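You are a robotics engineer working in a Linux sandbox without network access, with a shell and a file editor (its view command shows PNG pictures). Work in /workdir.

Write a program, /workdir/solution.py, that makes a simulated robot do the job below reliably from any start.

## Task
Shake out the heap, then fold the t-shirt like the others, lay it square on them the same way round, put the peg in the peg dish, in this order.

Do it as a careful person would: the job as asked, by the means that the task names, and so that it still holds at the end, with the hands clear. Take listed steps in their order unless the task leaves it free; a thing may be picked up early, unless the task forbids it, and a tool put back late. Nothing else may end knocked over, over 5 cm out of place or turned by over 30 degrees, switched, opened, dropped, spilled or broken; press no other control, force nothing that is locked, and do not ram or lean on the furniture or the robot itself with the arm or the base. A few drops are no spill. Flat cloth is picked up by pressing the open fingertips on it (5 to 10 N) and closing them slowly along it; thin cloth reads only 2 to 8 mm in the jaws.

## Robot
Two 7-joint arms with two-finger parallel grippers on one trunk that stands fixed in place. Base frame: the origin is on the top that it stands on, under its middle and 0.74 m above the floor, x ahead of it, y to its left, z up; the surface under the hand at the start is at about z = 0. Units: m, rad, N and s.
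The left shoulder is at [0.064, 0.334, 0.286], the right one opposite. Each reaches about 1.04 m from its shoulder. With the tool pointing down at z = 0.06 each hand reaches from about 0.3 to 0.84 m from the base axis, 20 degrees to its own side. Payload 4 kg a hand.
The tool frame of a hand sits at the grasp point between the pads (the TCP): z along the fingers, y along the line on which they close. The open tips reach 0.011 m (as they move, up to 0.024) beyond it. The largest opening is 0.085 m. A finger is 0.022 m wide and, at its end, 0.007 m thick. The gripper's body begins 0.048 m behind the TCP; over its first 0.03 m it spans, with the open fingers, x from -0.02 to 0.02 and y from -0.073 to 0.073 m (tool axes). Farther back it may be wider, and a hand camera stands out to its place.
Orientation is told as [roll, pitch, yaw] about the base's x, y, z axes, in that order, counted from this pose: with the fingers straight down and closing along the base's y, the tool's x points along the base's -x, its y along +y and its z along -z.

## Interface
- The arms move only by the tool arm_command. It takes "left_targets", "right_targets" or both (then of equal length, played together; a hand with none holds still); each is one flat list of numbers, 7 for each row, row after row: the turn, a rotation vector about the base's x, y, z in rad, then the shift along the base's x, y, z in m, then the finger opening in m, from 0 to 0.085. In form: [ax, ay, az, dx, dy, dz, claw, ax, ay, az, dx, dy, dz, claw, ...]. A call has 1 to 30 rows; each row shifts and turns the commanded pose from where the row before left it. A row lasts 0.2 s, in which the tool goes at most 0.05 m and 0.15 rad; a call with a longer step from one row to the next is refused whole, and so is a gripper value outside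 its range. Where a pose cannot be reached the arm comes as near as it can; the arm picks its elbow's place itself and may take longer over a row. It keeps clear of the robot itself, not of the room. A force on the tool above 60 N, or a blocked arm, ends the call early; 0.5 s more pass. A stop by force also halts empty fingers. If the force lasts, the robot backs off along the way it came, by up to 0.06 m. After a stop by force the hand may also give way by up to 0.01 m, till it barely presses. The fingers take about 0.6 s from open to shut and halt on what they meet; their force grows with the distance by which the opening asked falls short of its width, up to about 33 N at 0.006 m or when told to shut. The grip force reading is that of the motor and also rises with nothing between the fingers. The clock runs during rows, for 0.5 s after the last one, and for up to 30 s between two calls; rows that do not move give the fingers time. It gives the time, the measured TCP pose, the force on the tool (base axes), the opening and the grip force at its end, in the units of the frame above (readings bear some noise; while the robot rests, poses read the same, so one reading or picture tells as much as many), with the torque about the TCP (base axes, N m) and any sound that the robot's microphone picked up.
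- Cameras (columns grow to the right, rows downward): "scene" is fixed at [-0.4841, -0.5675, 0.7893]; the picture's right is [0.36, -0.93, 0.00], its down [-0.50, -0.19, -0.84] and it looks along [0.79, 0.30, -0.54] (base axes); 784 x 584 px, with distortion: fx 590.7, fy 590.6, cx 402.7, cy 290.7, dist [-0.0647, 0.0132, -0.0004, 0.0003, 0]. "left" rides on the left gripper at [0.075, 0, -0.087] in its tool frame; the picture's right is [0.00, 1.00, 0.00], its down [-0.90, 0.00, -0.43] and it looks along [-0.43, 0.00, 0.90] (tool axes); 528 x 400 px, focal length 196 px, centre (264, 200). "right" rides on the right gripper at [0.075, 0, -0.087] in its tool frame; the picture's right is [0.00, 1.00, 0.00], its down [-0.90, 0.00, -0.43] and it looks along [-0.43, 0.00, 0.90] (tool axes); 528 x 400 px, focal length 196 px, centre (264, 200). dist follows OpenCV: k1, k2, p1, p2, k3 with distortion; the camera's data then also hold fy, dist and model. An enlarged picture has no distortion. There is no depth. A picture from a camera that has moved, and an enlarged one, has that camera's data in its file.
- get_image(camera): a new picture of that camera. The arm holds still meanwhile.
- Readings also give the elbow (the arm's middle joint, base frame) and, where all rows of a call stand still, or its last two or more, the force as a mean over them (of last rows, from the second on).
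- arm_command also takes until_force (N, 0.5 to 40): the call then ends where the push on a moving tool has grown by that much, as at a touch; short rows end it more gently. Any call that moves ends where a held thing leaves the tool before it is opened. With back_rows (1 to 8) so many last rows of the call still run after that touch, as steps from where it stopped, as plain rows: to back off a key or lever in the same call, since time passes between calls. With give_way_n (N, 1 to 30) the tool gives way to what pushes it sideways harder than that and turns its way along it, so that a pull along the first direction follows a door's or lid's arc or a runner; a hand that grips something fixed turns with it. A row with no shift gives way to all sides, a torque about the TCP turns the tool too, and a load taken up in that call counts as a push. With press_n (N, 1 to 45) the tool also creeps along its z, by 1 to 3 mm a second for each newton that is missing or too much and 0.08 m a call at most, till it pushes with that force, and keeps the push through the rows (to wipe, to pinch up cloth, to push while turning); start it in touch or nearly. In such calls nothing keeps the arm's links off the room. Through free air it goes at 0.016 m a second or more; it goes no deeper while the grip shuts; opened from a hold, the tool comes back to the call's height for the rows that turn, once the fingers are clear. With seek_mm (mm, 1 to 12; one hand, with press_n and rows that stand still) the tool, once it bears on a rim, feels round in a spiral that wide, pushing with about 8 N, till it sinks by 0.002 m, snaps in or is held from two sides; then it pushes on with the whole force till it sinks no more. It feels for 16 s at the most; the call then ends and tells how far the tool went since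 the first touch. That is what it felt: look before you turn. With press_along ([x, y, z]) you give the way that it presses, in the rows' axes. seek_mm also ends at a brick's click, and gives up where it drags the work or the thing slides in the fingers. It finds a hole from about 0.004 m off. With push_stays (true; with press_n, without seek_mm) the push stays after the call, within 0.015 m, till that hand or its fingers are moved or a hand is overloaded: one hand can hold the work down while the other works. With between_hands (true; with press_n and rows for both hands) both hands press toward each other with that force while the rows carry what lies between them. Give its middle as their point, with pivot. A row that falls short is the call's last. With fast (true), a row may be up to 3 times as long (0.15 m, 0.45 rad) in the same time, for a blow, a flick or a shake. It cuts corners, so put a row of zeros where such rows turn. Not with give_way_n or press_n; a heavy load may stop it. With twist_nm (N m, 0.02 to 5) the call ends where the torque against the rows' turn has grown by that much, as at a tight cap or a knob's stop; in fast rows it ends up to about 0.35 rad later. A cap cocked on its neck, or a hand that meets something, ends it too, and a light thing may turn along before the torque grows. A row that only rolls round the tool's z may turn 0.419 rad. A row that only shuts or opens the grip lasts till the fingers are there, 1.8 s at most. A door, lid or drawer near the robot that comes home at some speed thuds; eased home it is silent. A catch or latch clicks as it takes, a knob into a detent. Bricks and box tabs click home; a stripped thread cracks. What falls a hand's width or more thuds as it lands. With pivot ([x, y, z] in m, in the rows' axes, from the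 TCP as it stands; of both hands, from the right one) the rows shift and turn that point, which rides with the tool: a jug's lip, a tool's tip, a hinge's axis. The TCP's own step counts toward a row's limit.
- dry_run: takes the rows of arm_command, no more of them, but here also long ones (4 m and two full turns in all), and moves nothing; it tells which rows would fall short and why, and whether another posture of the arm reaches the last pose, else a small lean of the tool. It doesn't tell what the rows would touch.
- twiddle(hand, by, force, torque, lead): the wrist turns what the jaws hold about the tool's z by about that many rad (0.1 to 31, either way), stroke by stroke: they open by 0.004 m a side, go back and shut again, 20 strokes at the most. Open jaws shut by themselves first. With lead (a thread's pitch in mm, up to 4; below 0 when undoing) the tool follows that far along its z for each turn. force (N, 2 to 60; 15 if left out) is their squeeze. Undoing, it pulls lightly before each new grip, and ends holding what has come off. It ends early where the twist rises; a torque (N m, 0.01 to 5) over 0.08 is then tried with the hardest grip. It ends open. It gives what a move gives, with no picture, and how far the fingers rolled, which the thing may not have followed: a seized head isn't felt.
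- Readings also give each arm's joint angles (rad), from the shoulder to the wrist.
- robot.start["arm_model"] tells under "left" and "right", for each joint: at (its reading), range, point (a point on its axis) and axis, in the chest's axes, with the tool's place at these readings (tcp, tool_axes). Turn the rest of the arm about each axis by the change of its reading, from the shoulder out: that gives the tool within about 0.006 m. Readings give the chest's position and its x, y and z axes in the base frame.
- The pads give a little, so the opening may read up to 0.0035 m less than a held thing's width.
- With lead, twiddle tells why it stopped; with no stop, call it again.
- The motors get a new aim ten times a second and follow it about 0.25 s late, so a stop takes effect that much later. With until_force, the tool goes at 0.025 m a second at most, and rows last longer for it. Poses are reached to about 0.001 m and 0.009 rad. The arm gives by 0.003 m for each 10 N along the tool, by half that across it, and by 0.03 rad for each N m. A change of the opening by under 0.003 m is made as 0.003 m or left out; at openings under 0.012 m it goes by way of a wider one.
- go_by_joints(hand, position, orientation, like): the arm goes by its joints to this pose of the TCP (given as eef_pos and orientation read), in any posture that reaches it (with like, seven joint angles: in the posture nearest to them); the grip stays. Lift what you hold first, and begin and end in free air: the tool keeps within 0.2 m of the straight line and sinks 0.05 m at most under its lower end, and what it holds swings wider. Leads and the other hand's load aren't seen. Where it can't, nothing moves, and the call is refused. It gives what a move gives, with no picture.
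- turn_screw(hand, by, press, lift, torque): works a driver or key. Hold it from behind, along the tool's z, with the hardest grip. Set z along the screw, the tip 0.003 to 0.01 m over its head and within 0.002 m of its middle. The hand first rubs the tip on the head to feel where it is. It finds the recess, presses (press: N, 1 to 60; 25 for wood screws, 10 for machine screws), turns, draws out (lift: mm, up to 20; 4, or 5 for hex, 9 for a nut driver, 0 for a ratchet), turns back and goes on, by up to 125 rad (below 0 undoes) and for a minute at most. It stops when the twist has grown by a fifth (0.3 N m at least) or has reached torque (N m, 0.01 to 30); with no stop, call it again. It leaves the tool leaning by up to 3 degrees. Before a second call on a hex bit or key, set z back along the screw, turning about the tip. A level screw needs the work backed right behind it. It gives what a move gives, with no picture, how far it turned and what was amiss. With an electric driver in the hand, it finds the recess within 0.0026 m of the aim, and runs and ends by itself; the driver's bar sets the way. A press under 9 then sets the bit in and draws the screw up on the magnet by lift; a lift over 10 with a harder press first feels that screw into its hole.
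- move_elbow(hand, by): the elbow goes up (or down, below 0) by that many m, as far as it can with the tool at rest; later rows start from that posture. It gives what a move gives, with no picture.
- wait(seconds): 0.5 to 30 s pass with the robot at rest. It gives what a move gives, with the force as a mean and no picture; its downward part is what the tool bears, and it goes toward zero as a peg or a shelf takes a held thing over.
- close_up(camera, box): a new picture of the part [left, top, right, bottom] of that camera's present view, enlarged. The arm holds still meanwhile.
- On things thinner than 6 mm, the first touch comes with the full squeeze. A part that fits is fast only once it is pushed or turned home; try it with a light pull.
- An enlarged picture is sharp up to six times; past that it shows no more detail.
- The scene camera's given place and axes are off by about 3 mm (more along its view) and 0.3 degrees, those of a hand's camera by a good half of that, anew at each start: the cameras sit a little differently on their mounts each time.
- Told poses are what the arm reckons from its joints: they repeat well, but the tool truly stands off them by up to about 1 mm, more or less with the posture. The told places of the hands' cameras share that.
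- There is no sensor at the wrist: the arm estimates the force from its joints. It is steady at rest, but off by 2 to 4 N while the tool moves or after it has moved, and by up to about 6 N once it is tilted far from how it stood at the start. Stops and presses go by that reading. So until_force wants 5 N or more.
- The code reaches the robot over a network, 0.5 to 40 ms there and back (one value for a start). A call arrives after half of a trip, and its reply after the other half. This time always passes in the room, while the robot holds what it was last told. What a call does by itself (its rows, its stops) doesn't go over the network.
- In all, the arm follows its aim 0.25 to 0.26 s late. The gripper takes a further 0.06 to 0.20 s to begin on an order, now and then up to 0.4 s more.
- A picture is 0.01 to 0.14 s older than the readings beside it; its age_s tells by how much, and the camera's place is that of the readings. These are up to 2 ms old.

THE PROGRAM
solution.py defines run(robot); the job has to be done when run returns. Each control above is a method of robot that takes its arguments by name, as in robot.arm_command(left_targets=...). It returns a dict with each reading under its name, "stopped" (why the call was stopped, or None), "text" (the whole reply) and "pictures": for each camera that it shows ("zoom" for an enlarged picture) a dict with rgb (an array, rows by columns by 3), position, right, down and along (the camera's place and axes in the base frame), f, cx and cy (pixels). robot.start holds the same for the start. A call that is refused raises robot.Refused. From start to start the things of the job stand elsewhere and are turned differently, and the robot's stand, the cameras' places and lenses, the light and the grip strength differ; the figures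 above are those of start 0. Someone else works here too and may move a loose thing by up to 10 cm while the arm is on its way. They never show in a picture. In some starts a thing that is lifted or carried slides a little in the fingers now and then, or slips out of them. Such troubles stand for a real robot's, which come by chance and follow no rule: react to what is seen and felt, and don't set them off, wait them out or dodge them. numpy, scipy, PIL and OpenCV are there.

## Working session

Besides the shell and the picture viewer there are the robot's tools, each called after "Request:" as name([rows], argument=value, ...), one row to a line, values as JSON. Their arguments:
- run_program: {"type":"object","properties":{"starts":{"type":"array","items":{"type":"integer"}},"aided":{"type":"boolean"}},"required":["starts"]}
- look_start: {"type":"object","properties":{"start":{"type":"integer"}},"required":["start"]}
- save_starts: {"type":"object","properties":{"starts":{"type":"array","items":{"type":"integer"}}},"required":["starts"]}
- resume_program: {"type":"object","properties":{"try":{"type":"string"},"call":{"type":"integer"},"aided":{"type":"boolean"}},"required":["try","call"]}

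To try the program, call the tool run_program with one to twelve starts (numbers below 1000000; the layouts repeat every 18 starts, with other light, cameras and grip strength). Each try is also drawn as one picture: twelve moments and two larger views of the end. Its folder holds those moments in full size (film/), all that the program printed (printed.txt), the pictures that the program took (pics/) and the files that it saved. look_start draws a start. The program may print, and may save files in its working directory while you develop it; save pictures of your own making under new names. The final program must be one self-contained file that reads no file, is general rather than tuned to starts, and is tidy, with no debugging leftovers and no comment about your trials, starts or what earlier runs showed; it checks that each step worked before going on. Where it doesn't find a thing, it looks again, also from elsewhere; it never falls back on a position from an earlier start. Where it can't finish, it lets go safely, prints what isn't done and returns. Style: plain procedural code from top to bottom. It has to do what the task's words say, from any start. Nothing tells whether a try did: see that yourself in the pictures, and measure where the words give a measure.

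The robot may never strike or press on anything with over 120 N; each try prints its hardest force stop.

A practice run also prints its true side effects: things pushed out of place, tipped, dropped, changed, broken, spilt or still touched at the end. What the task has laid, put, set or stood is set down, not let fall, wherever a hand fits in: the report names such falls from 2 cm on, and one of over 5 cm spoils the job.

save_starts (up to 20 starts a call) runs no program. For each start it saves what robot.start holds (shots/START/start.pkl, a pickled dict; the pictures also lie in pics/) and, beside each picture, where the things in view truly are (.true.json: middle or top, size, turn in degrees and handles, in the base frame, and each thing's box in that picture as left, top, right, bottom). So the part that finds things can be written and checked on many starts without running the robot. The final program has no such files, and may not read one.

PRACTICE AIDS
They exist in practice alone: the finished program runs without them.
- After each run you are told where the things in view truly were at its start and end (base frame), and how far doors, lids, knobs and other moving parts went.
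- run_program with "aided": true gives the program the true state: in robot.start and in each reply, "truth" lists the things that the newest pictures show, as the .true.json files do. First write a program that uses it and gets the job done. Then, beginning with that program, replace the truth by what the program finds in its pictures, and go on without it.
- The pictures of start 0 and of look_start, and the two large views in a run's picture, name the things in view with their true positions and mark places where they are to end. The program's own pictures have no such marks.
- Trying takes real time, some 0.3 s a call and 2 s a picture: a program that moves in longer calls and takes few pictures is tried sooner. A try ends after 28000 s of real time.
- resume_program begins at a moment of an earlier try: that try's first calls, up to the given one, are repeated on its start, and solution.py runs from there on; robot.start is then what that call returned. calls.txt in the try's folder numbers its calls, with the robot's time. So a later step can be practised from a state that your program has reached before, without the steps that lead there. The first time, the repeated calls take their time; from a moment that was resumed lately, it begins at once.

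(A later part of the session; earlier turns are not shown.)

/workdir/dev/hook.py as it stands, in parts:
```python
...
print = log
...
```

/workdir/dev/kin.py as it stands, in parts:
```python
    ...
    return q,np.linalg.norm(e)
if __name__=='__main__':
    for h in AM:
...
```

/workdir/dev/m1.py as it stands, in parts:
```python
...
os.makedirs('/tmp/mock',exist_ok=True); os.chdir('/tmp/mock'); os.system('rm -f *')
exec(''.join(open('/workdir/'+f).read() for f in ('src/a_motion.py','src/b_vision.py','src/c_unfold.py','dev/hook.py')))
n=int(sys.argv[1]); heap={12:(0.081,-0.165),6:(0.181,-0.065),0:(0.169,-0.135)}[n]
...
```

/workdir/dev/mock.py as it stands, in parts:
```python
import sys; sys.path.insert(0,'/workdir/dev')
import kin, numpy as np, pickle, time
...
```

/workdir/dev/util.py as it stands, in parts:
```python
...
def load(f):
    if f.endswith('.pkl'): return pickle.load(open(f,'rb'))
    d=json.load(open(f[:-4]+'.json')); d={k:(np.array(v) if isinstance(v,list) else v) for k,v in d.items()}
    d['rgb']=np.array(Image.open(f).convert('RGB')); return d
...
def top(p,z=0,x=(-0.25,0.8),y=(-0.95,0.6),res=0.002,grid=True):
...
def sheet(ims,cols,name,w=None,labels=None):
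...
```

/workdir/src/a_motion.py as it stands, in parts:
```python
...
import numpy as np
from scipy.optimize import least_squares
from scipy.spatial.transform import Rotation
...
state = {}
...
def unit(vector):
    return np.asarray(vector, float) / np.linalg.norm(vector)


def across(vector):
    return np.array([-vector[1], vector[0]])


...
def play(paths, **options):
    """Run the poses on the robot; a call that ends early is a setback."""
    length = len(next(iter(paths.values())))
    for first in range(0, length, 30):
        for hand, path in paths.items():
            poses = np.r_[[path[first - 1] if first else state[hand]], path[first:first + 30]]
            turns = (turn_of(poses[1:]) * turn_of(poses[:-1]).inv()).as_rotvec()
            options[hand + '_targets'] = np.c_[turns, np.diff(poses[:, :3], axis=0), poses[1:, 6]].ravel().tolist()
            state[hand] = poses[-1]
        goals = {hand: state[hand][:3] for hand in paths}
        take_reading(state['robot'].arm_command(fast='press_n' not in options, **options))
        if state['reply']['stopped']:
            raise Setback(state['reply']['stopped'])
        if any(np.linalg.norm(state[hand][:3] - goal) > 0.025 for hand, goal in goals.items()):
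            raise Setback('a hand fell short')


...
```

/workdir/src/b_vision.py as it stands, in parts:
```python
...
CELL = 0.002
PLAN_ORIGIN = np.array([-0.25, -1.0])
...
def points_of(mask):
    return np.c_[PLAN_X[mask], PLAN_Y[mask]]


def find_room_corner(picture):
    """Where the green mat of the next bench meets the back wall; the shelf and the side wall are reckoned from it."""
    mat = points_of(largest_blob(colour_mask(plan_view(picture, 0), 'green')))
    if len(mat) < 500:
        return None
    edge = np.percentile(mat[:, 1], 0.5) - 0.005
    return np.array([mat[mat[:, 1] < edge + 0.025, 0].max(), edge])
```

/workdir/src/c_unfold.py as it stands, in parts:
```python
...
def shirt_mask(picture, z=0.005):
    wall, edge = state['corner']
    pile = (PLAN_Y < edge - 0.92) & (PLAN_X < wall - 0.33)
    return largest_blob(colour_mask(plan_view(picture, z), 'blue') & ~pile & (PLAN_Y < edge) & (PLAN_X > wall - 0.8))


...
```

View /workdir/runs/008_start0/film.png

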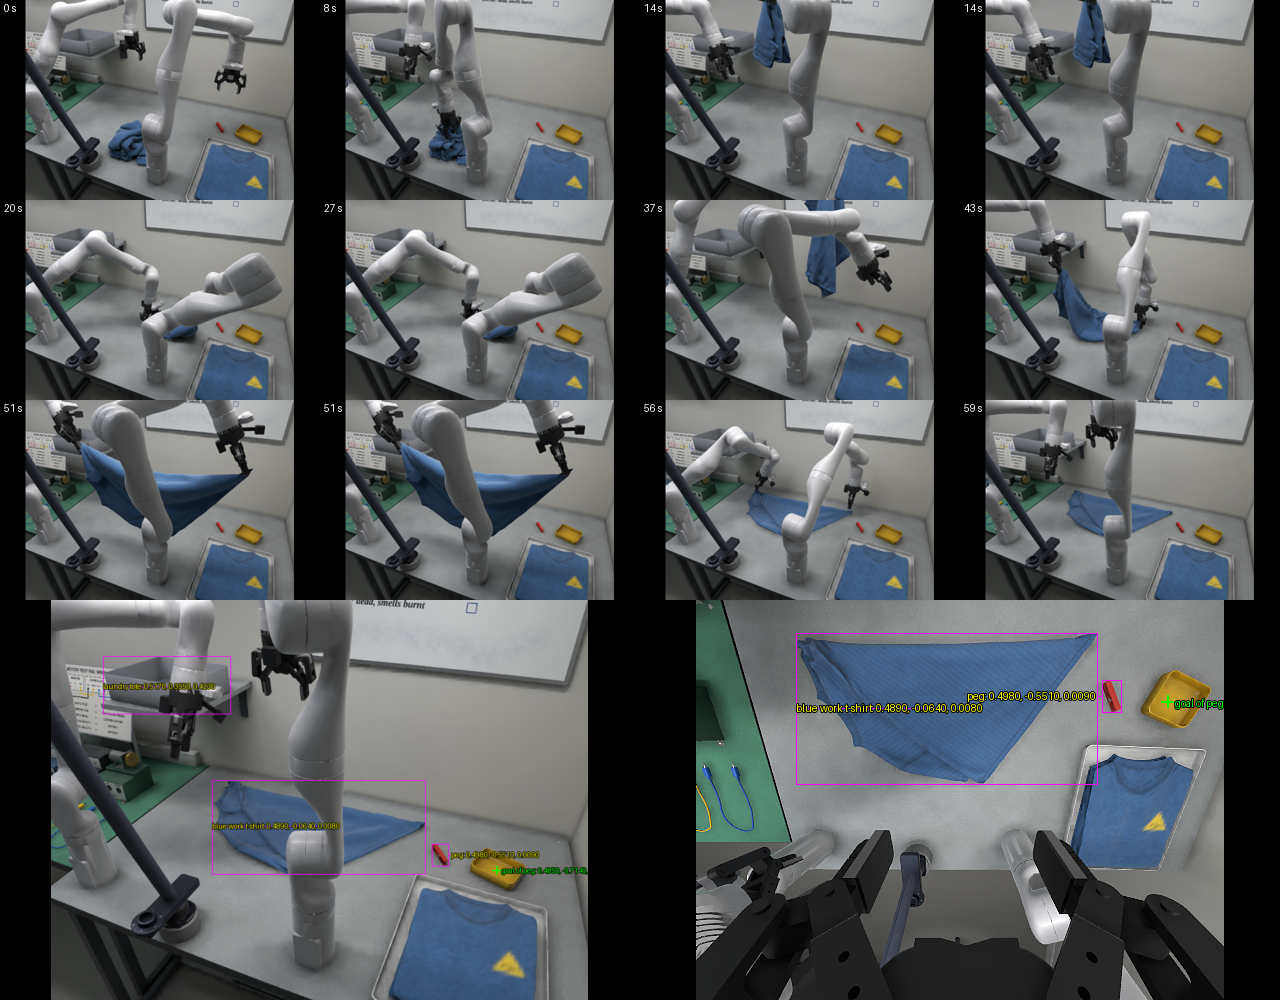

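```bash
cd /workdir; for s in 1 9 4; do echo == $s; grep -v "^  *File\|^   *[~^a-z]*(\|~~" runs/008_start$s/log.txt | cut -c1-200 | grep -v "^EXC\|try: main\|pickle\|Index\|return\|enlarge(" | sed 's/shake_out>//; s/arm_command//' ; done
```

```text
== 1
#1 [3s t=2.2 cpu=0.12]  begin rows=8 stop=None 
     l [0.36  0.001 0.36 ] o=[-0.01  0.01  1.56] F=[-0.6, -0.4, -0.4] w=0.0853 f=0.0 q=[ 0.86  0.32  0.04  1.3  -0.02  1.53  0.76] 
     r [ 0.36 -0.5   0.36] o=[ 0.02 -0.4   2.17] F=[1.5, 2.5, 0.4] w=0.0853 f=0.1 q=[-0.36 -0.02 -0.18  1.79  0.4   1.3  -0.88]
#2 [5s t=4.7 cpu=0.06]  take_heap>overview rows=5 stop=None 
     l [0.191 0.12  0.379] o=[-0.27  0.04  2.  ] F=[1.7, -1.3, -0.7] w=0.0853 f=0.0 q=[ 0.85 -0.01  0.05  1.67 -0.17  1.7   0.35] 
     r [ 0.33  -0.046  0.5  ] o=[0.13 0.03 3.14] F=[-1.2, 1.2, 1.1] w=0.0853 f=0.0 q=[ 0.32  0.22 -0.77  1.06  0.26  1.83 -1.  ]
#3 [6s t=0.0 cpu=0.00] get_image take_heap>overview>photograph 
     T {'centre': [0.169, -0.035, 0.041], 'top_z': 0.132, 'own_corners': [[0.074, -0.047, 0.009], [0.177, -0.013, 0.001], [0.082, -0.142, 0.008], [0.094, 0.029, 0.001]], 'lies_open': 0.12, 'neck': [0.
#4 [39s t=10.6 cpu=0.08]  take_heap rows=19 stop=None 
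     r [ 0.17  -0.043  0.1  ] o=[-0.05  0.02  4.35] F=[-1.8, 1.3, -1.3] w=0.0248 f=0.0 q=[ 0.69  0.43 -0.57  2.24  0.31  0.56 -0.28]
#5 [106s t=15.4 cpu=0.12]  take_lowest_tip rows=18 stop=None 
     l [0.19 0.12 0.38] o=[-0.01 -0.21  2.  ] F=[0.2, 0.1, 0.1] w=0.0853 f=0.1 q=[ 0.92 -0.28  0.06  1.87 -0.12  1.4   0.28] 
     r [0.469 0.085 0.679] o=[0.94 0.9  3.79] F=[-3.4, -0.1, -0.9] w=0.0076 f=24.2 q=[ 0.54 -0.05 -0.26  1.44  0.07  0.47 -0.19]
#6 [163s t=19.3 cpu=0.10]  take_lowest_tip rows=12 stop=None 
     l [0.366 0.089 0.361] o=[ 0.11 -0.31  2.47] F=[-0.9, -1.5, -1.1] w=0.0853 f=0.2 q=[ 0.75 -0.01  0.25  1.75 -0.23  1.16  0.23] 
     r [ 0.321 -0.314  0.154] o=[-0.1  -0.16  3.79] F=[0.5, 2.7, 0.4] w=0.0076 f=24.1 q=[0.32 0.22 0.13 2.21 0.14 0.84 0.34]
#7 [166s t=0.0 cpu=0.00] get_image take_lowest_tip>photograph 
     T {'centre': [0.374, -0.218, 0.04], 'top_z': 0.162, 'own_corners': [[0.359, -0.192, 0.009], [0.337, -0.176, 0.002], [0.447, -0.113, 0.001], [0.335, -0.099, 0.001]], 'lies_open': 0.17, 'neck': [0.
#8 [221s t=22.2 cpu=0.06]  take_lowest_tip>pinch rows=11 stop=None 
     l [ 0.42  -0.065  0.022] o=[0.05 0.13 1.21] F=[-1.3, -1.9, 5.8] w=0.06 f=1.5 q=[0.96 0.9  0.11 1.44 0.04 0.87 1.02]
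#9 [291s t=25.3 cpu=0.00]  take_lowest_tip>pinch rows=8 stop=None 
     l [ 0.42  -0.066  0.027] o=[0.05 0.13 1.21] F=[-0.3, 0.0, 6.2] w=0.0036 f=42.9 q=[0.96 0.89 0.11 1.44 0.04 0.88 1.02]
#10 [326s t=27.1 cpu=0.00]  let_go rows=6 stop=None 
     r [ 0.325 -0.306  0.206] o=[-0.1  -0.16  3.78] F=[0.1, 1.9, -0.6] w=0.05 f=0.0 q=[0.33 0.13 0.11 2.1  0.13 1.04 0.35]
#11 [427s t=34.0 cpu=0.15]  take_lowest_tip rows=19 stop=None 
     l [ 0.471 -0.174  0.878] o=[ 1.05 -1.16  1.96] F=[-2.8, -1.4, -1.6] w=0.0036 f=43.1 q=[ 1.13  0.21  0.33  0.74 -0.04  0.64  0.3 ] 
     r [ 0.301 -0.6    0.4  ] o=[ 0.21 -0.49  2.4 ] F=[0.1, 4.1, 2.0] w=0.0848 f=0.1 q=[-0.16 -0.25  0.33  1.9   0.45  1.09 -0.38]
#12 [476s t=37.6 cpu=0.11]  take_lowest_tip rows=14 stop=None 
     l [0.271 0.176 0.377] o=[ 0.04 -0.14  1.97] F=[-2.2, -2.4, 0.0] w=0.0036 f=42.4 q=[ 1.06 -0.25  0.4   1.84  0.01  1.41  0.51] 
     r [ 0.351 -0.167  0.36 ] o=[0.21 0.17 3.65] F=[-0.3, 1.3, 0.0] w=0.0848 f=0.0 q=[ 0.37 -0.14 -0.08  1.85 -0.07  1.16  0.08]
#13 [477s t=0.0 cpu=0.00] get_image take_lowest_tip>photograph 
     T {'centre': [0.279, 0.105, 0.124], 'top_z': 0.411, 'own_corners': [[0.327, -0.03, 0.026], [0.355, -0.104, 0.002], [0.413, 0.069, 0.008], [0.299, 0.152, 0.287]], 'lies_open': 0.13, 'neck': [0.321
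#14 [505s t=40.6 cpu=0.05]  take_lowest_tip>pinch rows=12 stop=None 
     r [ 0.352 -0.084  0.021] o=[ 0.06 -0.11  5.23] F=[1.0, 3.3, 5.8] w=0.0608 f=1.4 q=[ 0.66  0.68 -0.18  2.05  0.48  0.5   0.85]
#15 [530s t=44.0 cpu=0.00]  take_lowest_tip>pinch rows=8 stop=None 
     r [ 0.351 -0.084  0.028] o=[ 0.06 -0.1   5.23] F=[0.9, 3.4, 1.3] w=0.0048 f=43.4 q=[ 0.66  0.67 -0.18  2.04  0.48  0.52  0.85]
#16 [555s t=46.1 cpu=0.00]  let_go rows=6 stop=None 
     l [0.268 0.183 0.43 ] o=[ 0.04 -0.14  1.97] F=[-0.8, -1.4, -0.8] w=0.05 f=0.1 q=[ 1.08 -0.26  0.41  1.68  0.02  1.58  0.49]
#17 [620s t=51.6 cpu=0.21]  take_lowest_tip rows=18 stop=None 
     l [0.19  0.119 0.379] o=[-0.15 -0.15  2.  ] F=[0.4, -0.2, 0.2] w=0.0848 f=0.0 q=[ 1.1  -0.19  0.28  1.81 -0.17  1.5   0.33] 
     r [0.47  0.085 0.878] o=[1.13 1.14 4.3 ] F=[-5.0, -1.4, -0.3] w=0.004 f=43.3 q=[ 0.56  0.02 -0.22  1.01 -0.02  0.51  0.39]
#18 [653s t=54.6 cpu=0.09]  take_lowest_tip rows=12 stop=None 
     l [0.368 0.09  0.36 ] o=[ 0.1  -0.17  2.47] F=[-2.0, -0.8, -0.3] w=0.0848 f=0.0 q=[ 0.92  0.06  0.35  1.65 -0.11  1.27  0.12] 
     r [ 0.318 -0.316  0.353] o=[ 0.09 -0.16  4.3 ] F=[0.1, 3.3, 0.4] w=0.004 f=42.8 q=[ 0.34 -0.18  0.06  1.88  0.2   1.4   0.84]
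#19 [654s t=0.0 cpu=0.00] get_image take_lowest_tip>photograph 
     T {'centre': [0.392, -0.123, 0.062], 'top_z': 0.358, 'own_corners': [[0.424, -0.238, 0.002], [0.306, -0.328, 0.326], [0.362, -0.187, 0.001], [0.433, 0.125, 0.007]], 'lies_open': 0.23, 'neck': [0.
#20 [675s t=57.6 cpu=0.05]  take_lowest_tip>pinch rows=11 stop=None 
     l [0.517 0.128 0.022] o=[0.11 0.28 1.21] F=[-2.5, -1.8, 2.6] w=0.0604 f=0.4 q=[0.59 0.85 0.   1.62 0.41 0.78 1.03]
#21 [699s t=60.3 cpu=0.00]  take_lowest_tip>pinch rows=8 stop=None 
     l [0.516 0.128 0.027] o=[0.11 0.27 1.21] F=[-1.4, -1.6, 0.5] w=0.0052 f=26.2 q=[0.59 0.84 0.   1.62 0.41 0.79 1.03]
#22 [774s t=64.7 cpu=0.13]  lay_out rows=16 stop=None 
     l [0.189 0.199 0.52 ] o=[-0.11 -0.49  1.76] F=[-1.9, -3.7, -1.6] w=0.0048 f=25.8 q=[ 0.54 -0.36  0.31  1.56 -0.42  1.9   1.  ] 
     r [ 0.189 -0.489  0.52 ] o=[-0.02 -0.37  2.22] F=[-0.5, 6.7, -1.8] w=0.004 f=43.1 q=[-0.49 -0.34 -0.07  1.5   0.33  1.84 -0.39]
#23 [910s t=68.6 cpu=0.20]  lay_out rows=16 stop=None 
     l [0.621 0.335 0.03 ] o=[0.04 0.51 1.57] F=[-2.9, -3.1, 3.9] w=0.0044 f=42.9 q=[0.47 1.   0.39 1.4  0.22 0.88 1.19] 
     r [ 0.621 -0.355  0.034] o=[0.03 0.2  1.57] F=[-4.0, 4.3, 5.8] w=0.004 f=43.0 q=[-0.18  0.9  -0.04  1.41 -0.23  0.86 -1.26]
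#24 [947s t=71.1 cpu=0.00]  lay_out>let_go rows=6 stop=None 
     l [0.619 0.312 0.077] o=[0.04 0.5  1.57] F=[-1.4, -1.2, 0.4] w=0.0504 f=0.1 q=[0.51 0.92 0.39 1.37 0.23 0.99 1.18] 
     r [ 0.62  -0.367  0.081] o=[0.02 0.2  1.57] F=[0.2, 0.0, -2.2] w=0.0504 f=0.1 q=[-0.19  0.82 -0.02  1.39 -0.22  0.96 -1.26]
#25 [951s t=73.3 cpu=0.07]  overview rows=7 stop=None 
     l [0.19 0.12 0.38] o=[-0.26  0.07  1.99] F=[0.9, -0.4, 0.8] w=0.0853 f=0.1 q=[ 1.09 -0.02  0.26  1.67 -0.14  1.7   0.31] 
     r [ 0.33  -0.045  0.501] o=[0.14 0.01 3.14] F=[-1.1, 1.6, -1.7] w=0.0853 f=0.0 q=[ 0.61  0.18 -0.38  1.05  0.18  1.83 -0.93]
#26 [952s t=0.0 cpu=0.00] get_image overview>photograph 
     T {'centre': [0.53, 0.0, 0.006], 'top_z': 0.043, 'own_corners': [[0.288, -0.203, 0.013], [0.615, -0.392, 0.012], [0.325, -0.023, 0.008], [0.458, 0.285, 0.012]], 'lies_open': 0.52, 'neck': [0.552,
#27 [952s t=0.0 cpu=0.03] close_up enlarge 
     T {'centre': [0.53, 0.0, 0.006], 'top_z': 0.043, 'own_corners': [[0.288, -0.203, 0.013], [0.615, -0.392, 0.012], [0.325, -0.023, 0.008], [0.458, 0.285, 0.012]], 'lies_open': 0.52, 'neck': [0.552,

== 9
#1 [3s t=2.2 cpu=0.12]  begin rows=8 stop=None 
     l [0.36 0.   0.36] o=[-0.01  0.    1.56] F=[2.3, 0.1, -0.2] w=0.0852 f=0.1 q=[ 1.06  0.33  0.35  1.31 -0.12  1.54  0.85] 
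     r [ 0.36  -0.5    0.361] o=[ 0.31 -0.65  2.18] F=[0.4, -0.4, 0.8] w=0.0852 f=0.0 q=[ 0.57 -0.24  0.39  2.12  0.87  1.17 -1.46]
#2 [5s t=4.6 cpu=0.05]  take_heap>overview rows=5 stop=None 
     l [0.19  0.065 0.38 ] o=[-0.26  0.13  1.99] F=[2.9, -0.3, -0.6] w=0.0852 f=0.0 q=[ 1.22  0.14  0.3   1.52 -0.17  1.76  0.23] 
     r [ 0.33  -0.149  0.499] o=[ 0.16 -0.    3.14] F=[0.0, 0.0, 0.2] w=0.0852 f=0.0 q=[ 0.83 -0.03  0.14  1.28  0.11  1.77 -0.68]
#3 [6s t=0.0 cpu=0.00] get_image take_heap>overview>photograph 
     T {'centre': [0.081, -0.165, 0.041], 'top_z': 0.132, 'own_corners': [[0.176, -0.153, 0.009], [0.073, -0.187, 0.001], [0.168, -0.058, 0.008], [0.156, -0.229, 0.001]], 'lies_open': 0.12, 'neck': [-
#4 [23s t=8.2 cpu=0.07]  take_heap rows=12 stop=None 
     r [ 0.081 -0.16   0.1  ] o=[-0.04 -0.33  4.6 ] F=[0.6, -0.8, 0.9] w=0.0363 f=0.7 q=[ 1.68  0.36  0.3   2.39 -0.13  0.75  0.19]
#5 [86s t=13.9 cpu=0.14]  take_lowest_tip rows=18 stop=None 
     l [0.19  0.067 0.381] o=[-0.08 -0.41  2.  ] F=[1.9, -1.8, 0.5] w=0.0852 f=0.1 q=[ 1.26 -0.29  0.36  1.93 -0.23  1.21  0.3 ] 
     r [ 0.469 -0.018  0.679] o=[1.03 0.49 3.96] F=[0.1, 1.4, -0.6] w=0.0081 f=17.2 q=[ 1.19 -0.13  0.24  1.36  0.62  0.91 -0.24]
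#6 [144s t=17.7 cpu=0.11]  take_lowest_tip rows=12 stop=None 
     l [ 0.377 -0.001  0.359] o=[ 0.18 -0.24  2.33] F=[-0.8, 0.5, 0.1] w=0.0852 f=0.1 q=[ 1.11  0.13  0.39  1.6  -0.12  1.13  0.11] 
     r [ 0.321 -0.42   0.154] o=[0.32 0.36 3.97] F=[0.0, 2.6, -1.3] w=0.0081 f=16.6 q=[ 1.27 -1.09  1.34  2.39  0.9   0.92  0.37]
#7 [146s t=0.0 cpu=0.00] get_image take_lowest_tip>photograph 
     T {'centre': [0.361, -0.311, 0.045], 'top_z': 0.176, 'own_corners': [[0.444, -0.247, 0.025], [0.389, -0.149, 0.004], [0.362, -0.161, 0.001], [0.474, -0.221, 0.001]], 'lies_open': 0.15, 'neck': [0
#8 [185s t=20.4 cpu=0.05]  take_lowest_tip>pinch rows=10 stop=None 
     l [ 0.381 -0.169  0.022] o=[0.04 0.1  1.21] F=[1.0, -0.1, 4.4] w=0.0609 f=1.3 q=[ 1.11  1.    0.14  1.19 -0.04  1.01  0.92]
#9 [358s t=27.8 cpu=0.00]  take_lowest_tip>pinch rows=8 stop=None 
     l [ 0.382 -0.169  0.029] o=[0.04 0.09 1.21] F=[3.2, -2.4, 2.9] w=0.0072 f=11.6 q=[ 1.11  1.    0.14  1.18 -0.04  1.03  0.92]
#10 [401s t=30.2 cpu=0.00]  let_go rows=6 stop=None 
     r [ 0.305 -0.437  0.201] o=[0.32 0.36 3.97] F=[0.5, 1.5, 0.8] w=0.0504 f=0.1 q=[ 1.17 -1.09  1.18  2.3   0.73  1.08  0.48]
#11 [492s t=37.4 cpu=0.18]  take_lowest_tip rows=20 stop=None 
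     l [ 0.469 -0.277  0.878] o=[ 1.01 -1.3   1.94] F=[-2.1, -1.1, -2.5] w=0.0063 f=9.6 q=[ 1.15  0.41  0.34  0.55 -0.13  0.55  0.26] 
     r [ 0.3 -0.6  0.4] o=[ 0.32 -0.61  2.4 ] F=[-0.1, -0.3, 0.8] w=0.0852 f=0.0 q=[ 0.19 -0.4   0.45  2.06  0.77  1.05 -0.73]
#12 [520s t=40.9 cpu=0.09]  take_lowest_tip rows=13 stop=None 
     l [0.269 0.071 0.376] o=[ 0.03 -0.11  1.94] F=[2.0, -2.2, 0.7] w=0.0063 f=8.8 q=[ 1.17 -0.04  0.31  1.68 -0.03  1.39  0.35] 
     r [ 0.346 -0.247  0.36 ] o=[ 0.35 -0.06  3.42] F=[-0.8, -1.2, 0.2] w=0.0852 f=0.1 q=[ 0.7  -0.26  0.14  1.97  0.29  1.18 -0.36]
#13 [521s t=0.0 cpu=0.00] get_image take_lowest_tip>photograph 
     T {'centre': [0.32, -0.033, 0.114], 'top_z': 0.381, 'own_corners': [[0.323, 0.055, 0.002], [0.259, 0.085, 0.356], [0.269, 0.066, 0.347], [0.442, -0.284, 0.001]], 'lies_open': 0.16, 'neck': [0.287
#14 [537s t=43.7 cpu=0.05]  take_lowest_tip>pinch rows=11 stop=None 
     r [ 0.455 -0.282  0.021] o=[-0.01  0.01  2.09] F=[-1.5, 0.2, 7.0] w=0.0609 f=1.3 q=[ 0.26  0.68  0.21  2.02 -0.31  0.47 -0.87]
#15 [569s t=47.0 cpu=0.00]  take_lowest_tip>pinch rows=8 stop=None 
     r [ 0.456 -0.281  0.027] o=[-0.    0.01  2.09] F=[1.7, 0.5, 3.6] w=0.0048 f=21.5 q=[ 0.26  0.66  0.21  2.02 -0.31  0.49 -0.87]
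#16 [617s t=51.2 cpu=0.11]  lay_out rows=16 stop=None 
     l [0.19  0.095 0.52 ] o=[-0.13 -0.51  1.72] F=[1.4, -2.4, -1.1] w=0.0063 f=9.2 q=[ 1.24 -0.34  0.43  1.54 -0.31  1.61  0.56] 
     r [ 0.189 -0.594  0.517] o=[-0.01 -0.56  1.7 ] F=[0.1, 2.4, -1.0] w=0.0048 f=22.3 q=[-0.09 -0.36  0.28  1.6   0.63  1.66 -0.95]
#17 [663s t=54.5 cpu=0.18]  lay_out rows=13 stop=None 
     l [0.572 0.231 0.031] o=[0.2  0.51 1.57] F=[-2.6, -5.6, 5.0] w=0.0063 f=9.4 q=[0.86 0.98 0.61 1.6  0.08 0.74 1.05] 
     r [ 0.571 -0.458  0.03 ] o=[ 0.15 -0.04  1.57] F=[-2.8, 3.4, 2.2] w=0.0048 f=21.7 q=[-0.2   0.77  0.07  1.72 -0.1   0.51 -1.25]
#18 [682s t=56.2 cpu=0.00]  lay_out>let_go rows=6 stop=None 
     l [0.565 0.207 0.076] o=[0.18 0.52 1.57] F=[1.5, 1.0, -1.7] w=0.0504 f=0.0 q=[0.91 0.9  0.62 1.58 0.1  0.84 1.03] 
     r [ 0.566 -0.458  0.084] o=[ 0.14 -0.04  1.56] F=[0.4, -1.0, -0.2] w=0.0504 f=0.1 q=[-0.19  0.66  0.09  1.72 -0.09  0.61 -1.25]
#19 [687s t=59.5 cpu=0.08]  overview rows=9 stop=None 
     l [0.191 0.067 0.38 ] o=[-0.22 -0.12  1.99] F=[1.9, 0.5, 0.9] w=0.0852 f=0.0 q=[ 1.4  -0.05  0.52  1.7  -0.22  1.53  0.29] 
     r [ 0.331 -0.149  0.501] o=[0.15 0.02 3.14] F=[0.0, 0.0, 0.1] w=0.0852 f=0.0 q=[ 0.34 -0.02 -0.3   1.27  0.07  1.77 -0.64]
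#20 [688s t=0.0 cpu=0.00] get_image overview>photograph 
     T {'centre': [0.525, -0.073, 0.013], 'top_z': 0.047, 'own_corners': [[0.307, -0.069, 0.002], [0.577, 0.252, 0.012], [0.564, 0.236, 0.002], [0.562, -0.44, 0.008]], 'lies_open': 0.31, 'neck': [0.44
#21 [688s t=0.0 cpu=0.03] close_up enlarge 
     T {'centre': [0.525, -0.073, 0.013], 'top_z': 0.047, 'own_corners': [[0.307, -0.069, 0.002], [0.577, 0.252, 0.012], [0.564, 0.236, 0.002], [0.562, -0.44, 0.008]], 'lies_open': 0.31, 'neck': [0.44

== 4
#1 [2s t=2.2 cpu=0.12]  begin rows=8 stop=None 
     l [0.36 0.   0.36] o=[-0.01  0.    1.56] F=[-2.7, -0.2, 0.9] w=0.0853 f=0.0 q=[ 1.08  0.33  0.38  1.31 -0.13  1.54  0.87] 
     r [ 0.36 -0.5   0.36] o=[ 0.05 -0.47  2.17] F=[0.5, 0.7, 1.8] w=0.0853 f=0.1 q=[-0.08 -0.05  0.02  1.84  0.48  1.27 -0.98]
#2 [4s t=3.8 cpu=0.05]  take_heap>overview rows=5 stop=None 
     l [0.19  0.062 0.38 ] o=[-0.26  0.13  1.99] F=[-3.3, -0.8, 1.1] w=0.0853 f=0.0 q=[ 1.25  0.14  0.33  1.52 -0.17  1.75  0.23] 
     r [ 0.33  -0.152  0.5  ] o=[0.14 0.01 3.14] F=[0.7, 1.6, 0.2] w=0.0853 f=0.1 q=[ 0.3  -0.02 -0.35  1.27  0.08  1.77 -0.64]
#3 [5s t=0.0 cpu=0.00] get_image take_heap>overview>photograph 
     T {'centre': [0.169, -0.135, 0.041], 'top_z': 0.132, 'own_corners': [[0.074, -0.147, 0.009], [0.177, -0.113, 0.001], [0.082, -0.242, 0.008], [0.095, -0.071, 0.001]], 'lies_open': 0.12, 'neck': [0
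#4 [22s t=7.0 cpu=0.05]  take_heap rows=11 stop=None 
     r [ 0.174 -0.138  0.1  ] o=[-0.04 -0.04  4.18] F=[-0.7, 0.2, 0.7] w=0.0332 f=2.3 q=[ 0.9   0.26 -0.11  2.44  0.01  0.5   0.02]
#5 [72s t=11.7 cpu=0.13]  take_lowest_tip rows=16 stop=None 
     l [0.19  0.062 0.38 ] o=[-0.05 -0.31  2.  ] F=[-0.7, -1.6, 1.3] w=0.0853 f=0.1 q=[ 1.35 -0.24  0.35  1.86 -0.13  1.26  0.16] 
     r [ 0.469 -0.023  0.68 ] o=[0.96 0.67 3.81] F=[0.6, 2.5, -0.3] w=0.0068 f=26.0 q=[ 0.73 -0.17  0.04  1.42  0.12  0.73 -0.05]
#6 [123s t=14.7 cpu=0.11]  take_lowest_tip rows=12 stop=None 
     l [ 0.377 -0.004  0.359] o=[ 0.22 -0.2   2.33] F=[-2.9, -0.8, 0.2] w=0.0853 f=0.0 q=[ 1.17  0.14  0.41  1.58 -0.06  1.13  0.06] 
     r [ 0.319 -0.424  0.152] o=[-0.28 -0.38  3.81] F=[-1.0, -0.1, 0.9] w=0.0068 f=25.7 q=[0.34 0.38 0.38 2.12 0.3  0.96 0.48]
#7 [125s t=0.0 cpu=0.00] get_image take_lowest_tip>photograph 
     T {'centre': [0.368, -0.334, 0.045], 'top_z': 0.172, 'own_corners': [[0.297, -0.337, 0.002], [0.365, -0.294, 0.002], [0.461, -0.309, 0.001], [0.325, -0.225, 0.001]], 'lies_open': 0.18, 'neck': [0
#8 [161s t=17.5 cpu=0.06]  take_lowest_tip>pinch rows=10 stop=None 
     l [ 0.416 -0.164  0.022] o=[0.02 0.06 1.21] F=[-4.0, 1.3, 5.6] w=0.0612 f=1.3 q=[1.   1.01 0.05 1.16 0.01 1.   0.96]
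#9 [224s t=20.8 cpu=0.00]  take_lowest_tip>pinch rows=8 stop=None 
     l [ 0.416 -0.164  0.028] o=[0.03 0.06 1.21] F=[-3.0, -1.2, 3.6] w=0.0052 f=30.5 q=[1.   1.01 0.05 1.15 0.02 1.02 0.96]
#10 [264s t=22.5 cpu=0.00]  let_go rows=6 stop=None 
     r [ 0.334 -0.405  0.2  ] o=[-0.28 -0.38  3.81] F=[-0.7, 0.2, 0.7] w=0.0504 f=0.0 q=[0.39 0.31 0.36 2.01 0.29 1.15 0.47]
#11 [394s t=30.4 cpu=0.16]  take_lowest_tip rows=19 stop=None 
     l [ 0.471 -0.282  0.876] o=[ 1.01 -1.3   1.91] F=[-1.6, -0.4, -2.7] w=0.0052 f=30.8 q=[ 1.12  0.44  0.26  0.5  -0.04  0.59  0.25] 
     r [ 0.3   -0.601  0.4  ] o=[ 0.25 -0.51  2.4 ] F=[0.3, 1.0, 1.6] w=0.0853 f=0.0 q=[-0.09 -0.29  0.38  1.93  0.5   1.06 -0.42]
#12 [440s t=33.8 cpu=0.09]  take_lowest_tip rows=13 stop=None 
     l [0.27  0.067 0.378] o=[ 0.05 -0.09  1.91] F=[-2.0, 0.4, -0.7] w=0.0048 f=30.9 q=[ 1.12 -0.03  0.24  1.67 -0.01  1.4   0.35] 
     r [ 0.345 -0.25   0.359] o=[0.28 0.04 3.41] F=[-0.2, 0.2, 0.6] w=0.0853 f=0.1 q=[ 0.38 -0.24  0.03  1.94  0.08  1.17 -0.1 ]
#13 [441s t=0.0 cpu=0.00] get_image take_lowest_tip>photograph 
     T {'centre': [0.303, -0.054, 0.107], 'top_z': 0.382, 'own_corners': [[0.362, -0.051, 0.002], [0.448, -0.304, 0.011], [0.372, -0.058, 0.001], [0.244, 0.088, 0.273]], 'lies_open': 0.22, 'neck': [0.
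#14 [474s t=36.6 cpu=0.05]  take_lowest_tip>pinch rows=11 stop=None 
     r [ 0.429 -0.291  0.022] o=[-0.06  0.1   2.09] F=[0.4, 0.9, 7.5] w=0.06 f=1.1 q=[ 0.15  0.67  0.18  2.07 -0.42  0.51 -0.68]
#15 [528s t=43.9 cpu=0.00]  take_lowest_tip>pinch rows=8 stop=None 
     r [ 0.429 -0.292  0.027] o=[-0.05  0.09  2.09] F=[-0.9, 0.3, 4.7] w=0.0056 f=5.5 q=[ 0.14  0.65  0.18  2.07 -0.42  0.52 -0.68]
#16 [571s t=48.8 cpu=0.11]  lay_out rows=16 stop=None 
     l [0.19  0.093 0.522] o=[-0.14 -0.54  1.74] F=[-1.6, -3.2, -1.5] w=0.0048 f=30.7 q=[ 1.13 -0.32  0.4   1.55 -0.36  1.61  0.6 ] 
     r [ 0.19  -0.597  0.519] o=[ 0.03 -0.52  1.71] F=[-0.1, 2.3, 0.5] w=0.0052 f=4.9 q=[-0.25 -0.34  0.26  1.56  0.52  1.61 -0.82]
#17 [602s t=52.7 cpu=0.15]  lay_out rows=16 stop=None 
     l [0.62  0.228 0.032] o=[0.07 0.51 1.57] F=[-6.2, 1.2, 8.0] w=0.0048 f=30.9 q=[0.69 1.06 0.51 1.27 0.06 1.01 1.15] 
     r [ 0.62  -0.463  0.03 ] o=[0.04 0.02 1.57] F=[-1.7, 2.1, 3.3] w=0.0052 f=4.6 q=[-0.21  0.9   0.08  1.39 -0.13  0.84 -1.22]
#18 [617s t=54.4 cpu=0.00]  lay_out>let_go rows=6 stop=None 
     l [0.616 0.203 0.076] o=[0.06 0.51 1.57] F=[-1.5, 2.7, -0.6] w=0.0504 f=0.1 q=[0.74 1.   0.54 1.24 0.05 1.11 1.15] 
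     r [ 0.618 -0.465  0.083] o=[0.03 0.03 1.58] F=[0.0, 0.5, 1.2] w=0.0496 f=0.1 q=[-0.2   0.82  0.1   1.37 -0.13  0.93 -1.23]
#19 [622s t=56.6 cpu=0.09]  overview rows=7 stop=None 
     l [0.19  0.061 0.381] o=[-0.32  0.15  1.99] F=[-2.5, -0.4, 2.4] w=0.0853 f=0.1 q=[ 1.33  0.18  0.48  1.5  -0.23  1.81  0.3 ] 
     r [ 0.329 -0.154  0.501] o=[0.14 0.01 3.14] F=[0.6, 0.8, 1.1] w=0.0853 f=0.1 q=[ 0.32 -0.02 -0.32  1.26  0.08  1.78 -0.62]
#20 [623s t=0.0 cpu=0.00] get_image overview>photograph 
     T {'centre': [0.483, -0.062, 0.007], 'top_z': 0.037, 'own_corners': [[0.247, -0.22, 0.004], [0.633, -0.479, 0.003], [0.267, -0.114, 0.001], [0.518, 0.273, 0.004]], 'lies_open': 0.56, 'neck': [0.4
#21 [624s t=0.0 cpu=0.03] close_up enlarge 
     T {'centre': [0.483, -0.062, 0.007], 'top_z': 0.037, 'own_corners': [[0.247, -0.22, 0.004], [0.633, -0.479, 0.003], [0.267, -0.114, 0.001], [0.518, 0.273, 0.004]], 'lies_open': 0.56, 'neck': [0.4
```

```bash
cd /workdir; cat > dev/show.py <<'E'
import sys; sys.path.insert(0,'/workdir/dev')
from util import *
def marked(f,res=0.002,x=(-0.1,0.78),y=(-0.9,0.5),z=0.005,raw=False):
    p=load(f)
    if raw: return p['rgb']
    im=top(p,z,x,y,res).copy(); T=p.get('truth')
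    if T:
        for k,c in list(enumerate(T['own_corners']))+[('N',T['neck'])]:
            q=(int((y[1]-c[1])/res),int((x[1]-c[0])/res)); cv2.circle(im,q,3,(255,0,255),1); cv2.putText(im,str(k),(q[0]+4,q[1]),0,0.45,(255,0,255))
    return im
if __name__=='__main__':
    out,cols,w=sys.argv[1],int(sys.argv[2]),int(sys.argv[3]); fs=[f for f in sys.argv[4:] if f!='raw']
    sheet([marked(f,raw='raw' in sys.argv) for f in fs],cols,'/workdir/v/'+out+'.png',w or None,[f.replace('runs/','')[:-4] for f in fs])
E
python dev/show.py a 2 0 $(for s in 0 1 9 4; do ls runs/008_start$s/p*overview* | tail -1; done); python dev/show.py b 3 0 raw runs/008_start*/p*lowest*
```

```text
(no output)
```

View /workdir/v/a.png

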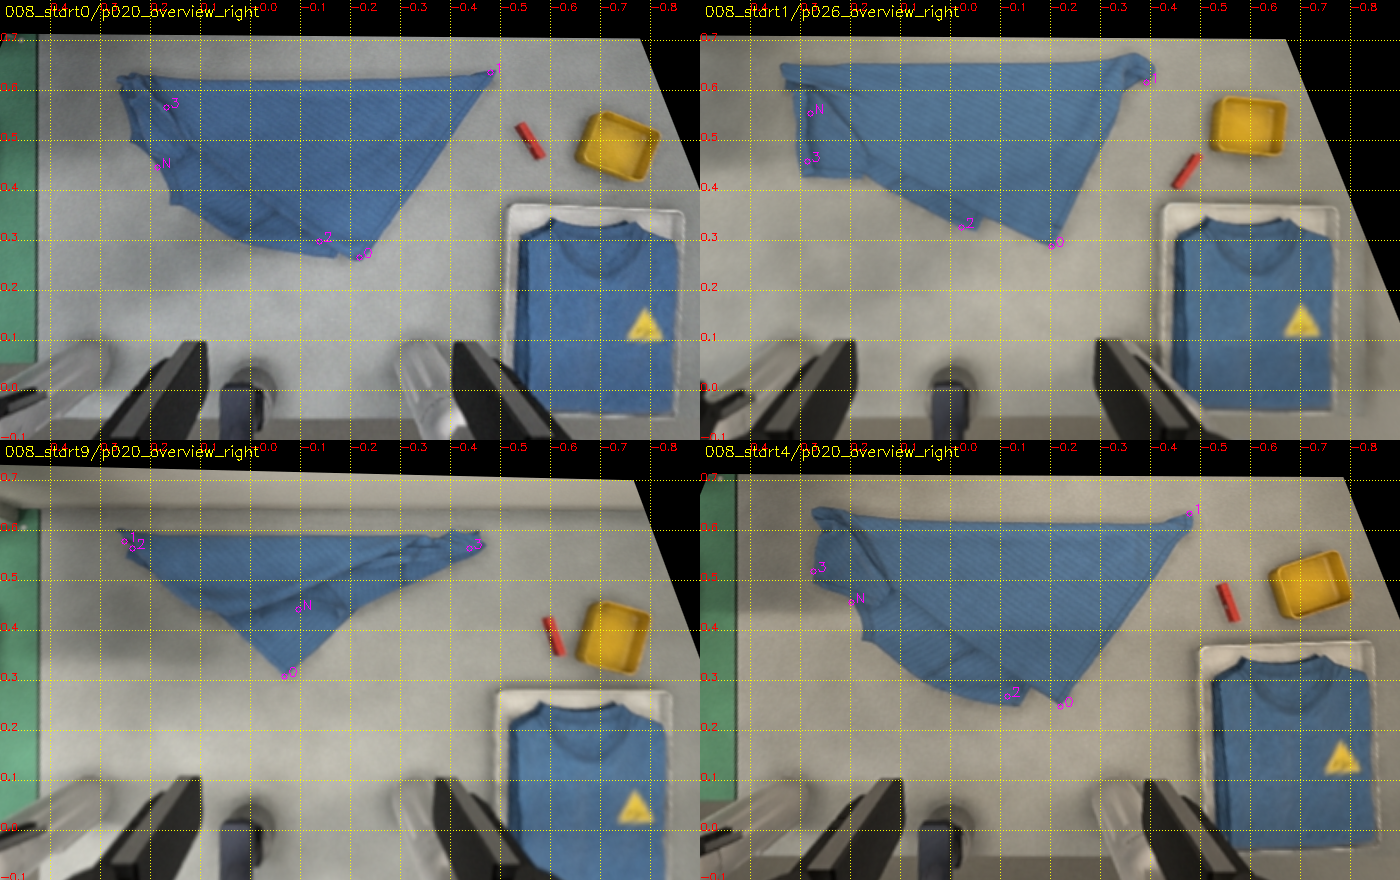

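View /workdir/v/b.png

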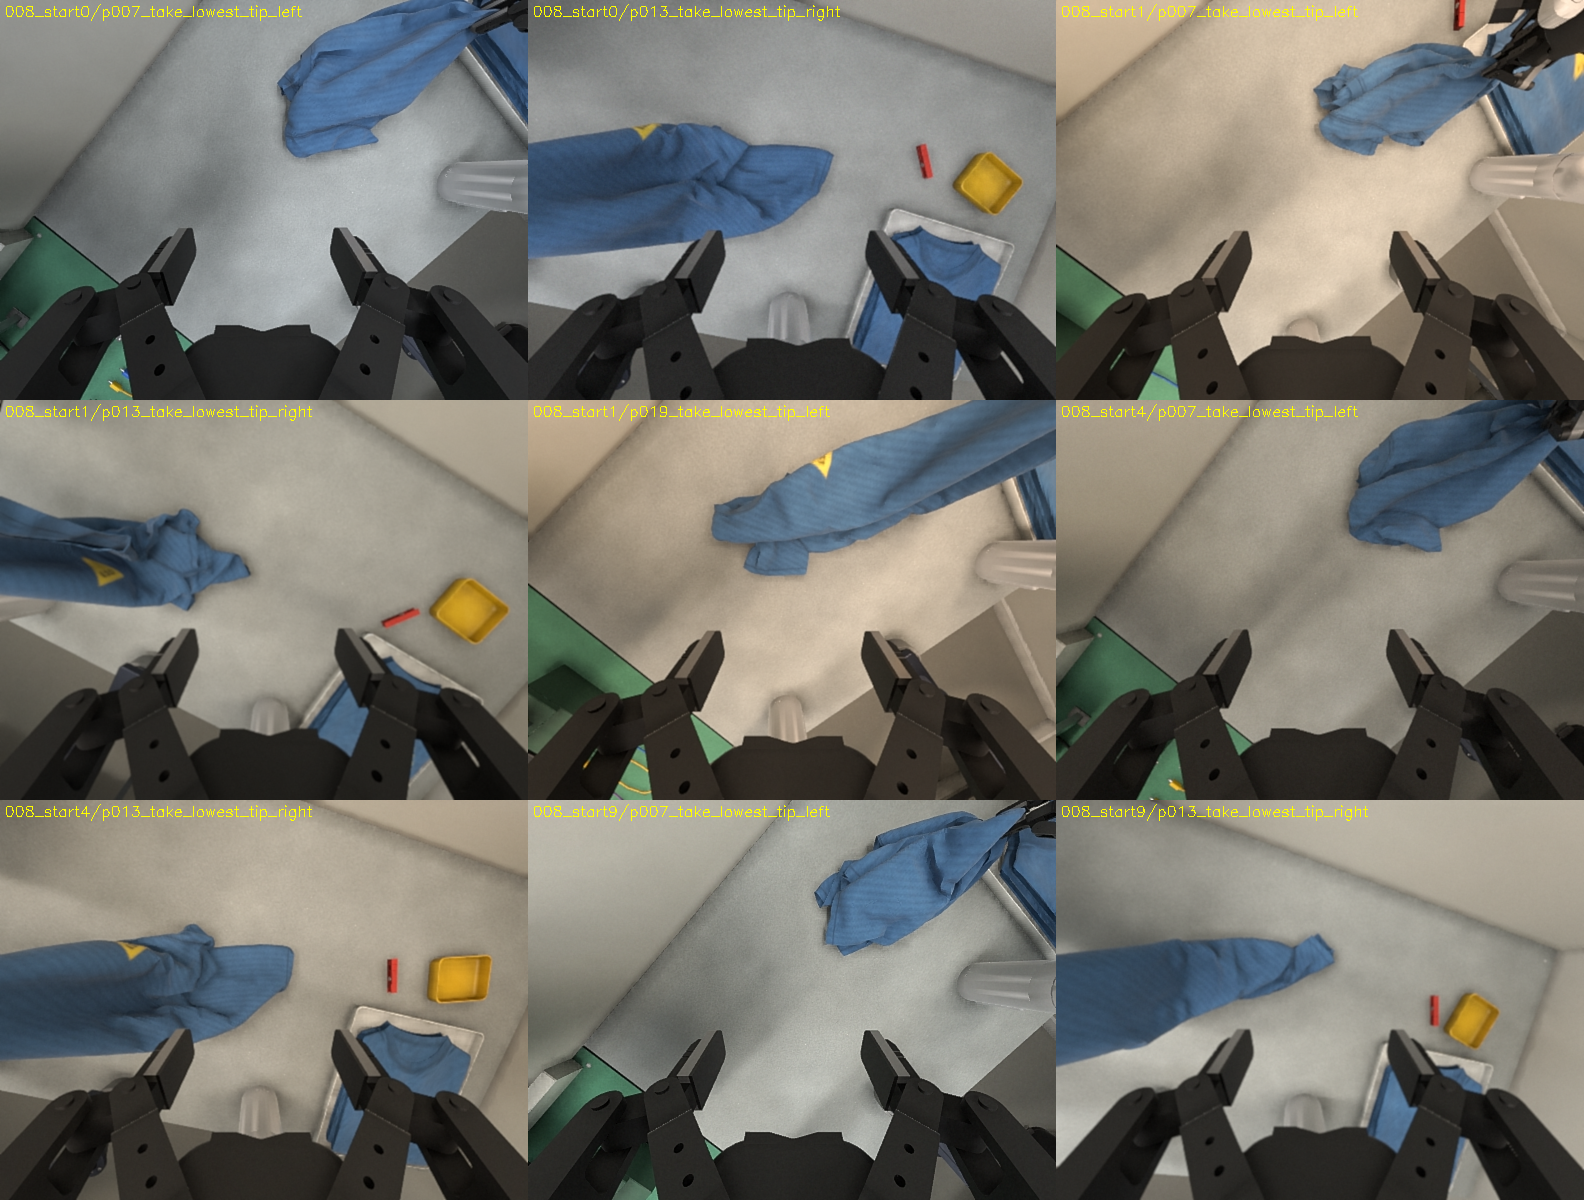

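```bash
cd /workdir; ls runs/008_start0/pics; python - <<'E'
import sys; sys.path.insert(0,'dev')
from util import *
fs=[sorted(glob.glob(f'runs/008_start{s}/pics/*zoom*.png'))[-1] for s in (0,1,9,4)]
print([Image.open(f).size for f in fs], open(fs[0][:-4]+'.json').read())
sheet(fs,2,'v/a.png')
E
```

```text
000_left.json
000_left.png
000_right.json
000_right.png
000_scene.json
000_scene.png
003_right.json
003_right.png
009_left.json
009_left.png
018_right.json
018_right.png
028_right.json
028_right.png
029_zoom.json
029_zoom.png
[(528, 400), (528, 400), (528, 400), (528, 400)] {"position": [0.3914, -0.1542, 0.5975], "right": [-0.0031, -1.0, -0.008], "down": [-0.9542, 0.0005, 0.2994], "along": [-0.2994, 0.0087, -0.9541], "f": 349.4, "cx": 289.0, "cy": 356.8, "age_s": 0.045}
```

View /workdir/v/a.png

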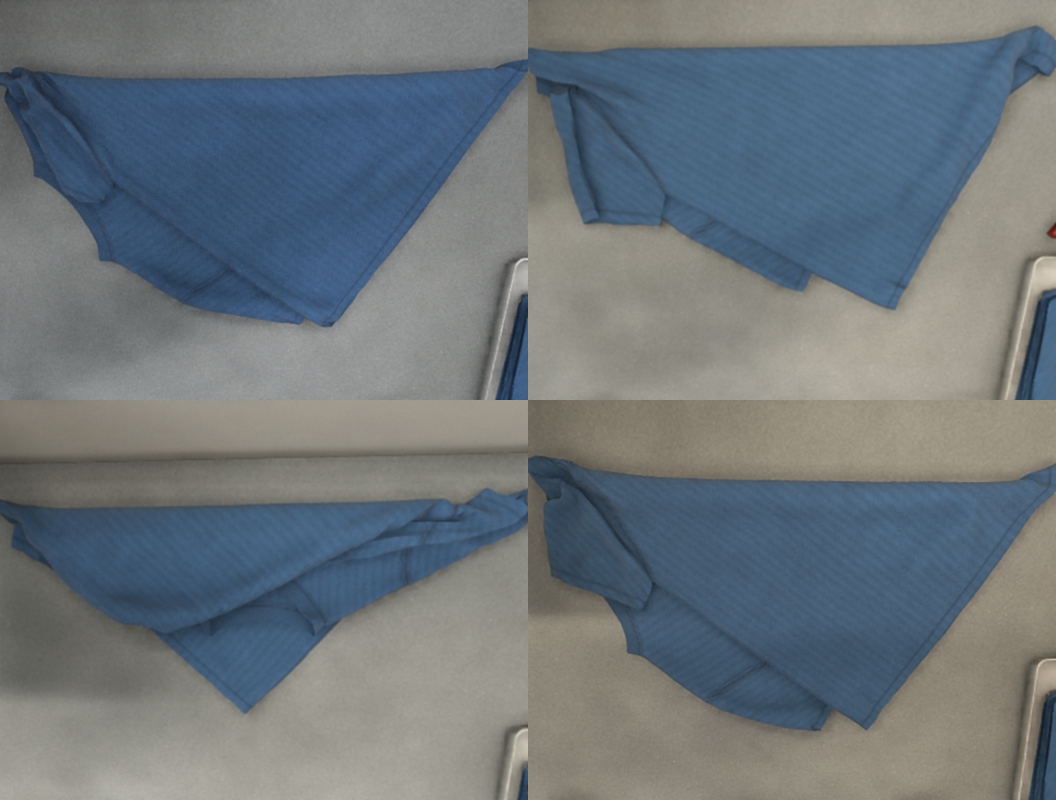

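```bash
cd /workdir; python - <<'E'
s=open('src/b_vision.py').read()
s=s.replace('''def find_room_corner''','''def outline_of(mask):
    """The border of a patch, anticlockwise, with a point every cell's width."""
    border = max(cv2.findContours(mask.astype(np.uint8), cv2.RETR_EXTERNAL, cv2.CHAIN_APPROX_NONE)[0], key=len)
    border = gaussian_filter1d(border[::-1, 0] * CELL + PLAN_ORIGIN, 1.5, axis=0, mode='wrap')
    run = np.r_[0, np.cumsum(np.linalg.norm(np.diff(border, axis=0), axis=1))]
    return np.stack([np.interp(np.arange(0, run[-1], CELL), run, column) for column in border.T], 1)


def end_of(cloth, direction, radius=0.045):
    """The middle of the cloth that lies farthest in a direction."""
    return cloth[np.linalg.norm(cloth - cloth[np.argmax(cloth @ direction)], axis=1) < radius].mean(0)


def find_hem_corner(mask):
    """On a shirt drawn out by two far ends: the loose corner of the hem and the way from it along the hem."""
    border, cloth = outline_of(mask), points_of(mask)
    best = (0, None, None)
    for side in (1, -1):
        end = end_of(cloth, [0.5, side])
        walk = np.roll(border, -np.argmin(np.linalg.norm(border - end - [0, 0.03 * side], axis=1)), axis=0)[::side]
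        reach = np.linalg.norm(walk - end, axis=1)
        first = np.argmax(reach > 0.17)
        for k in range(first + 60, min(first + 220, len(walk) - 15)):
            way = unit(walk[first] - walk[k])
            crooked = np.abs((walk[first:k] - walk[k]) @ across(way)).max()
            turn = np.arccos(np.clip(unit(walk[k - 14] - walk[k]) @ unit(walk[k] - walk[k + 14]), -1, 1))
            score = turn - 25 * crooked - 6 * max(abs(reach[k] - 0.43) - 0.03, 0)
            if score > best[0] and way[0] > 0.3:
                best = (score, walk[k], unit(walk[k - 50] - walk[k - 4]))
    return best


def find_room_corner''')
open('src/b_vision.py','w').write(s)
s=open('src/a_motion.py').read()
s=s.replace("from scipy.optimize","from scipy.ndimage import gaussian_filter1d\nfrom scipy.optimize")
open('src/a_motion.py','w').write(s)
E
cat > dev/t1.py <<'E'
import sys; sys.path.insert(0,'/workdir/dev'); from util import *
exec(''.join(open('/workdir/src/'+f).read() for f in ('a_motion.py','b_vision.py','c_unfold.py')))
np.set_printoptions(precision=3,suppress=True)
for f in sys.argv[1:]:
    p=load(f); state['corner']=p['corner']; m=shirt_mask(p); b=outline_of(m)
    print(f, 'ccw' if np.sum(b[:-1,0]*b[1:,1]-b[1:,0]*b[:-1,1])>0 else 'cw', m.sum()*4e-6, find_hem_corner(m), p['truth'] and p['truth']['own_corners'][:2])
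E
python dev/t1.py $(for s in 0 1 9 4; do ls runs/008_start$s/p*overview* | tail -1; done)
```

```text
runs/008_start0/p020_overview_right.pkl ccw 0.186088 (np.float64(0.8760591005428606), array([ 0.263, -0.219]), array([ 0.795, -0.606])) [[0.265, -0.218, 0.017], [0.635, -0.481, 0.017]]
runs/008_start1/p026_overview_right.pkl ccw 0.181088 (np.float64(1.1964284406013128), array([ 0.292, -0.205]), array([ 0.908, -0.42 ])) [[0.288, -0.203, 0.013], [0.615, -0.392, 0.012]]
runs/008_start9/p020_overview_right.pkl ccw 0.101712 (np.float64(0.8462364789780402), array([ 0.314, -0.068]), array([ 0.659, -0.752])) [[0.307, -0.069, 0.002], [0.577, 0.252, 0.012]]
runs/008_start4/p020_overview_right.pkl ccw 0.194716 (np.float64(1.3083935889410374), array([ 0.255, -0.221]), array([ 0.803, -0.596])) [[0.247, -0.22, 0.004], [0.633, -0.479, 0.003]]
```

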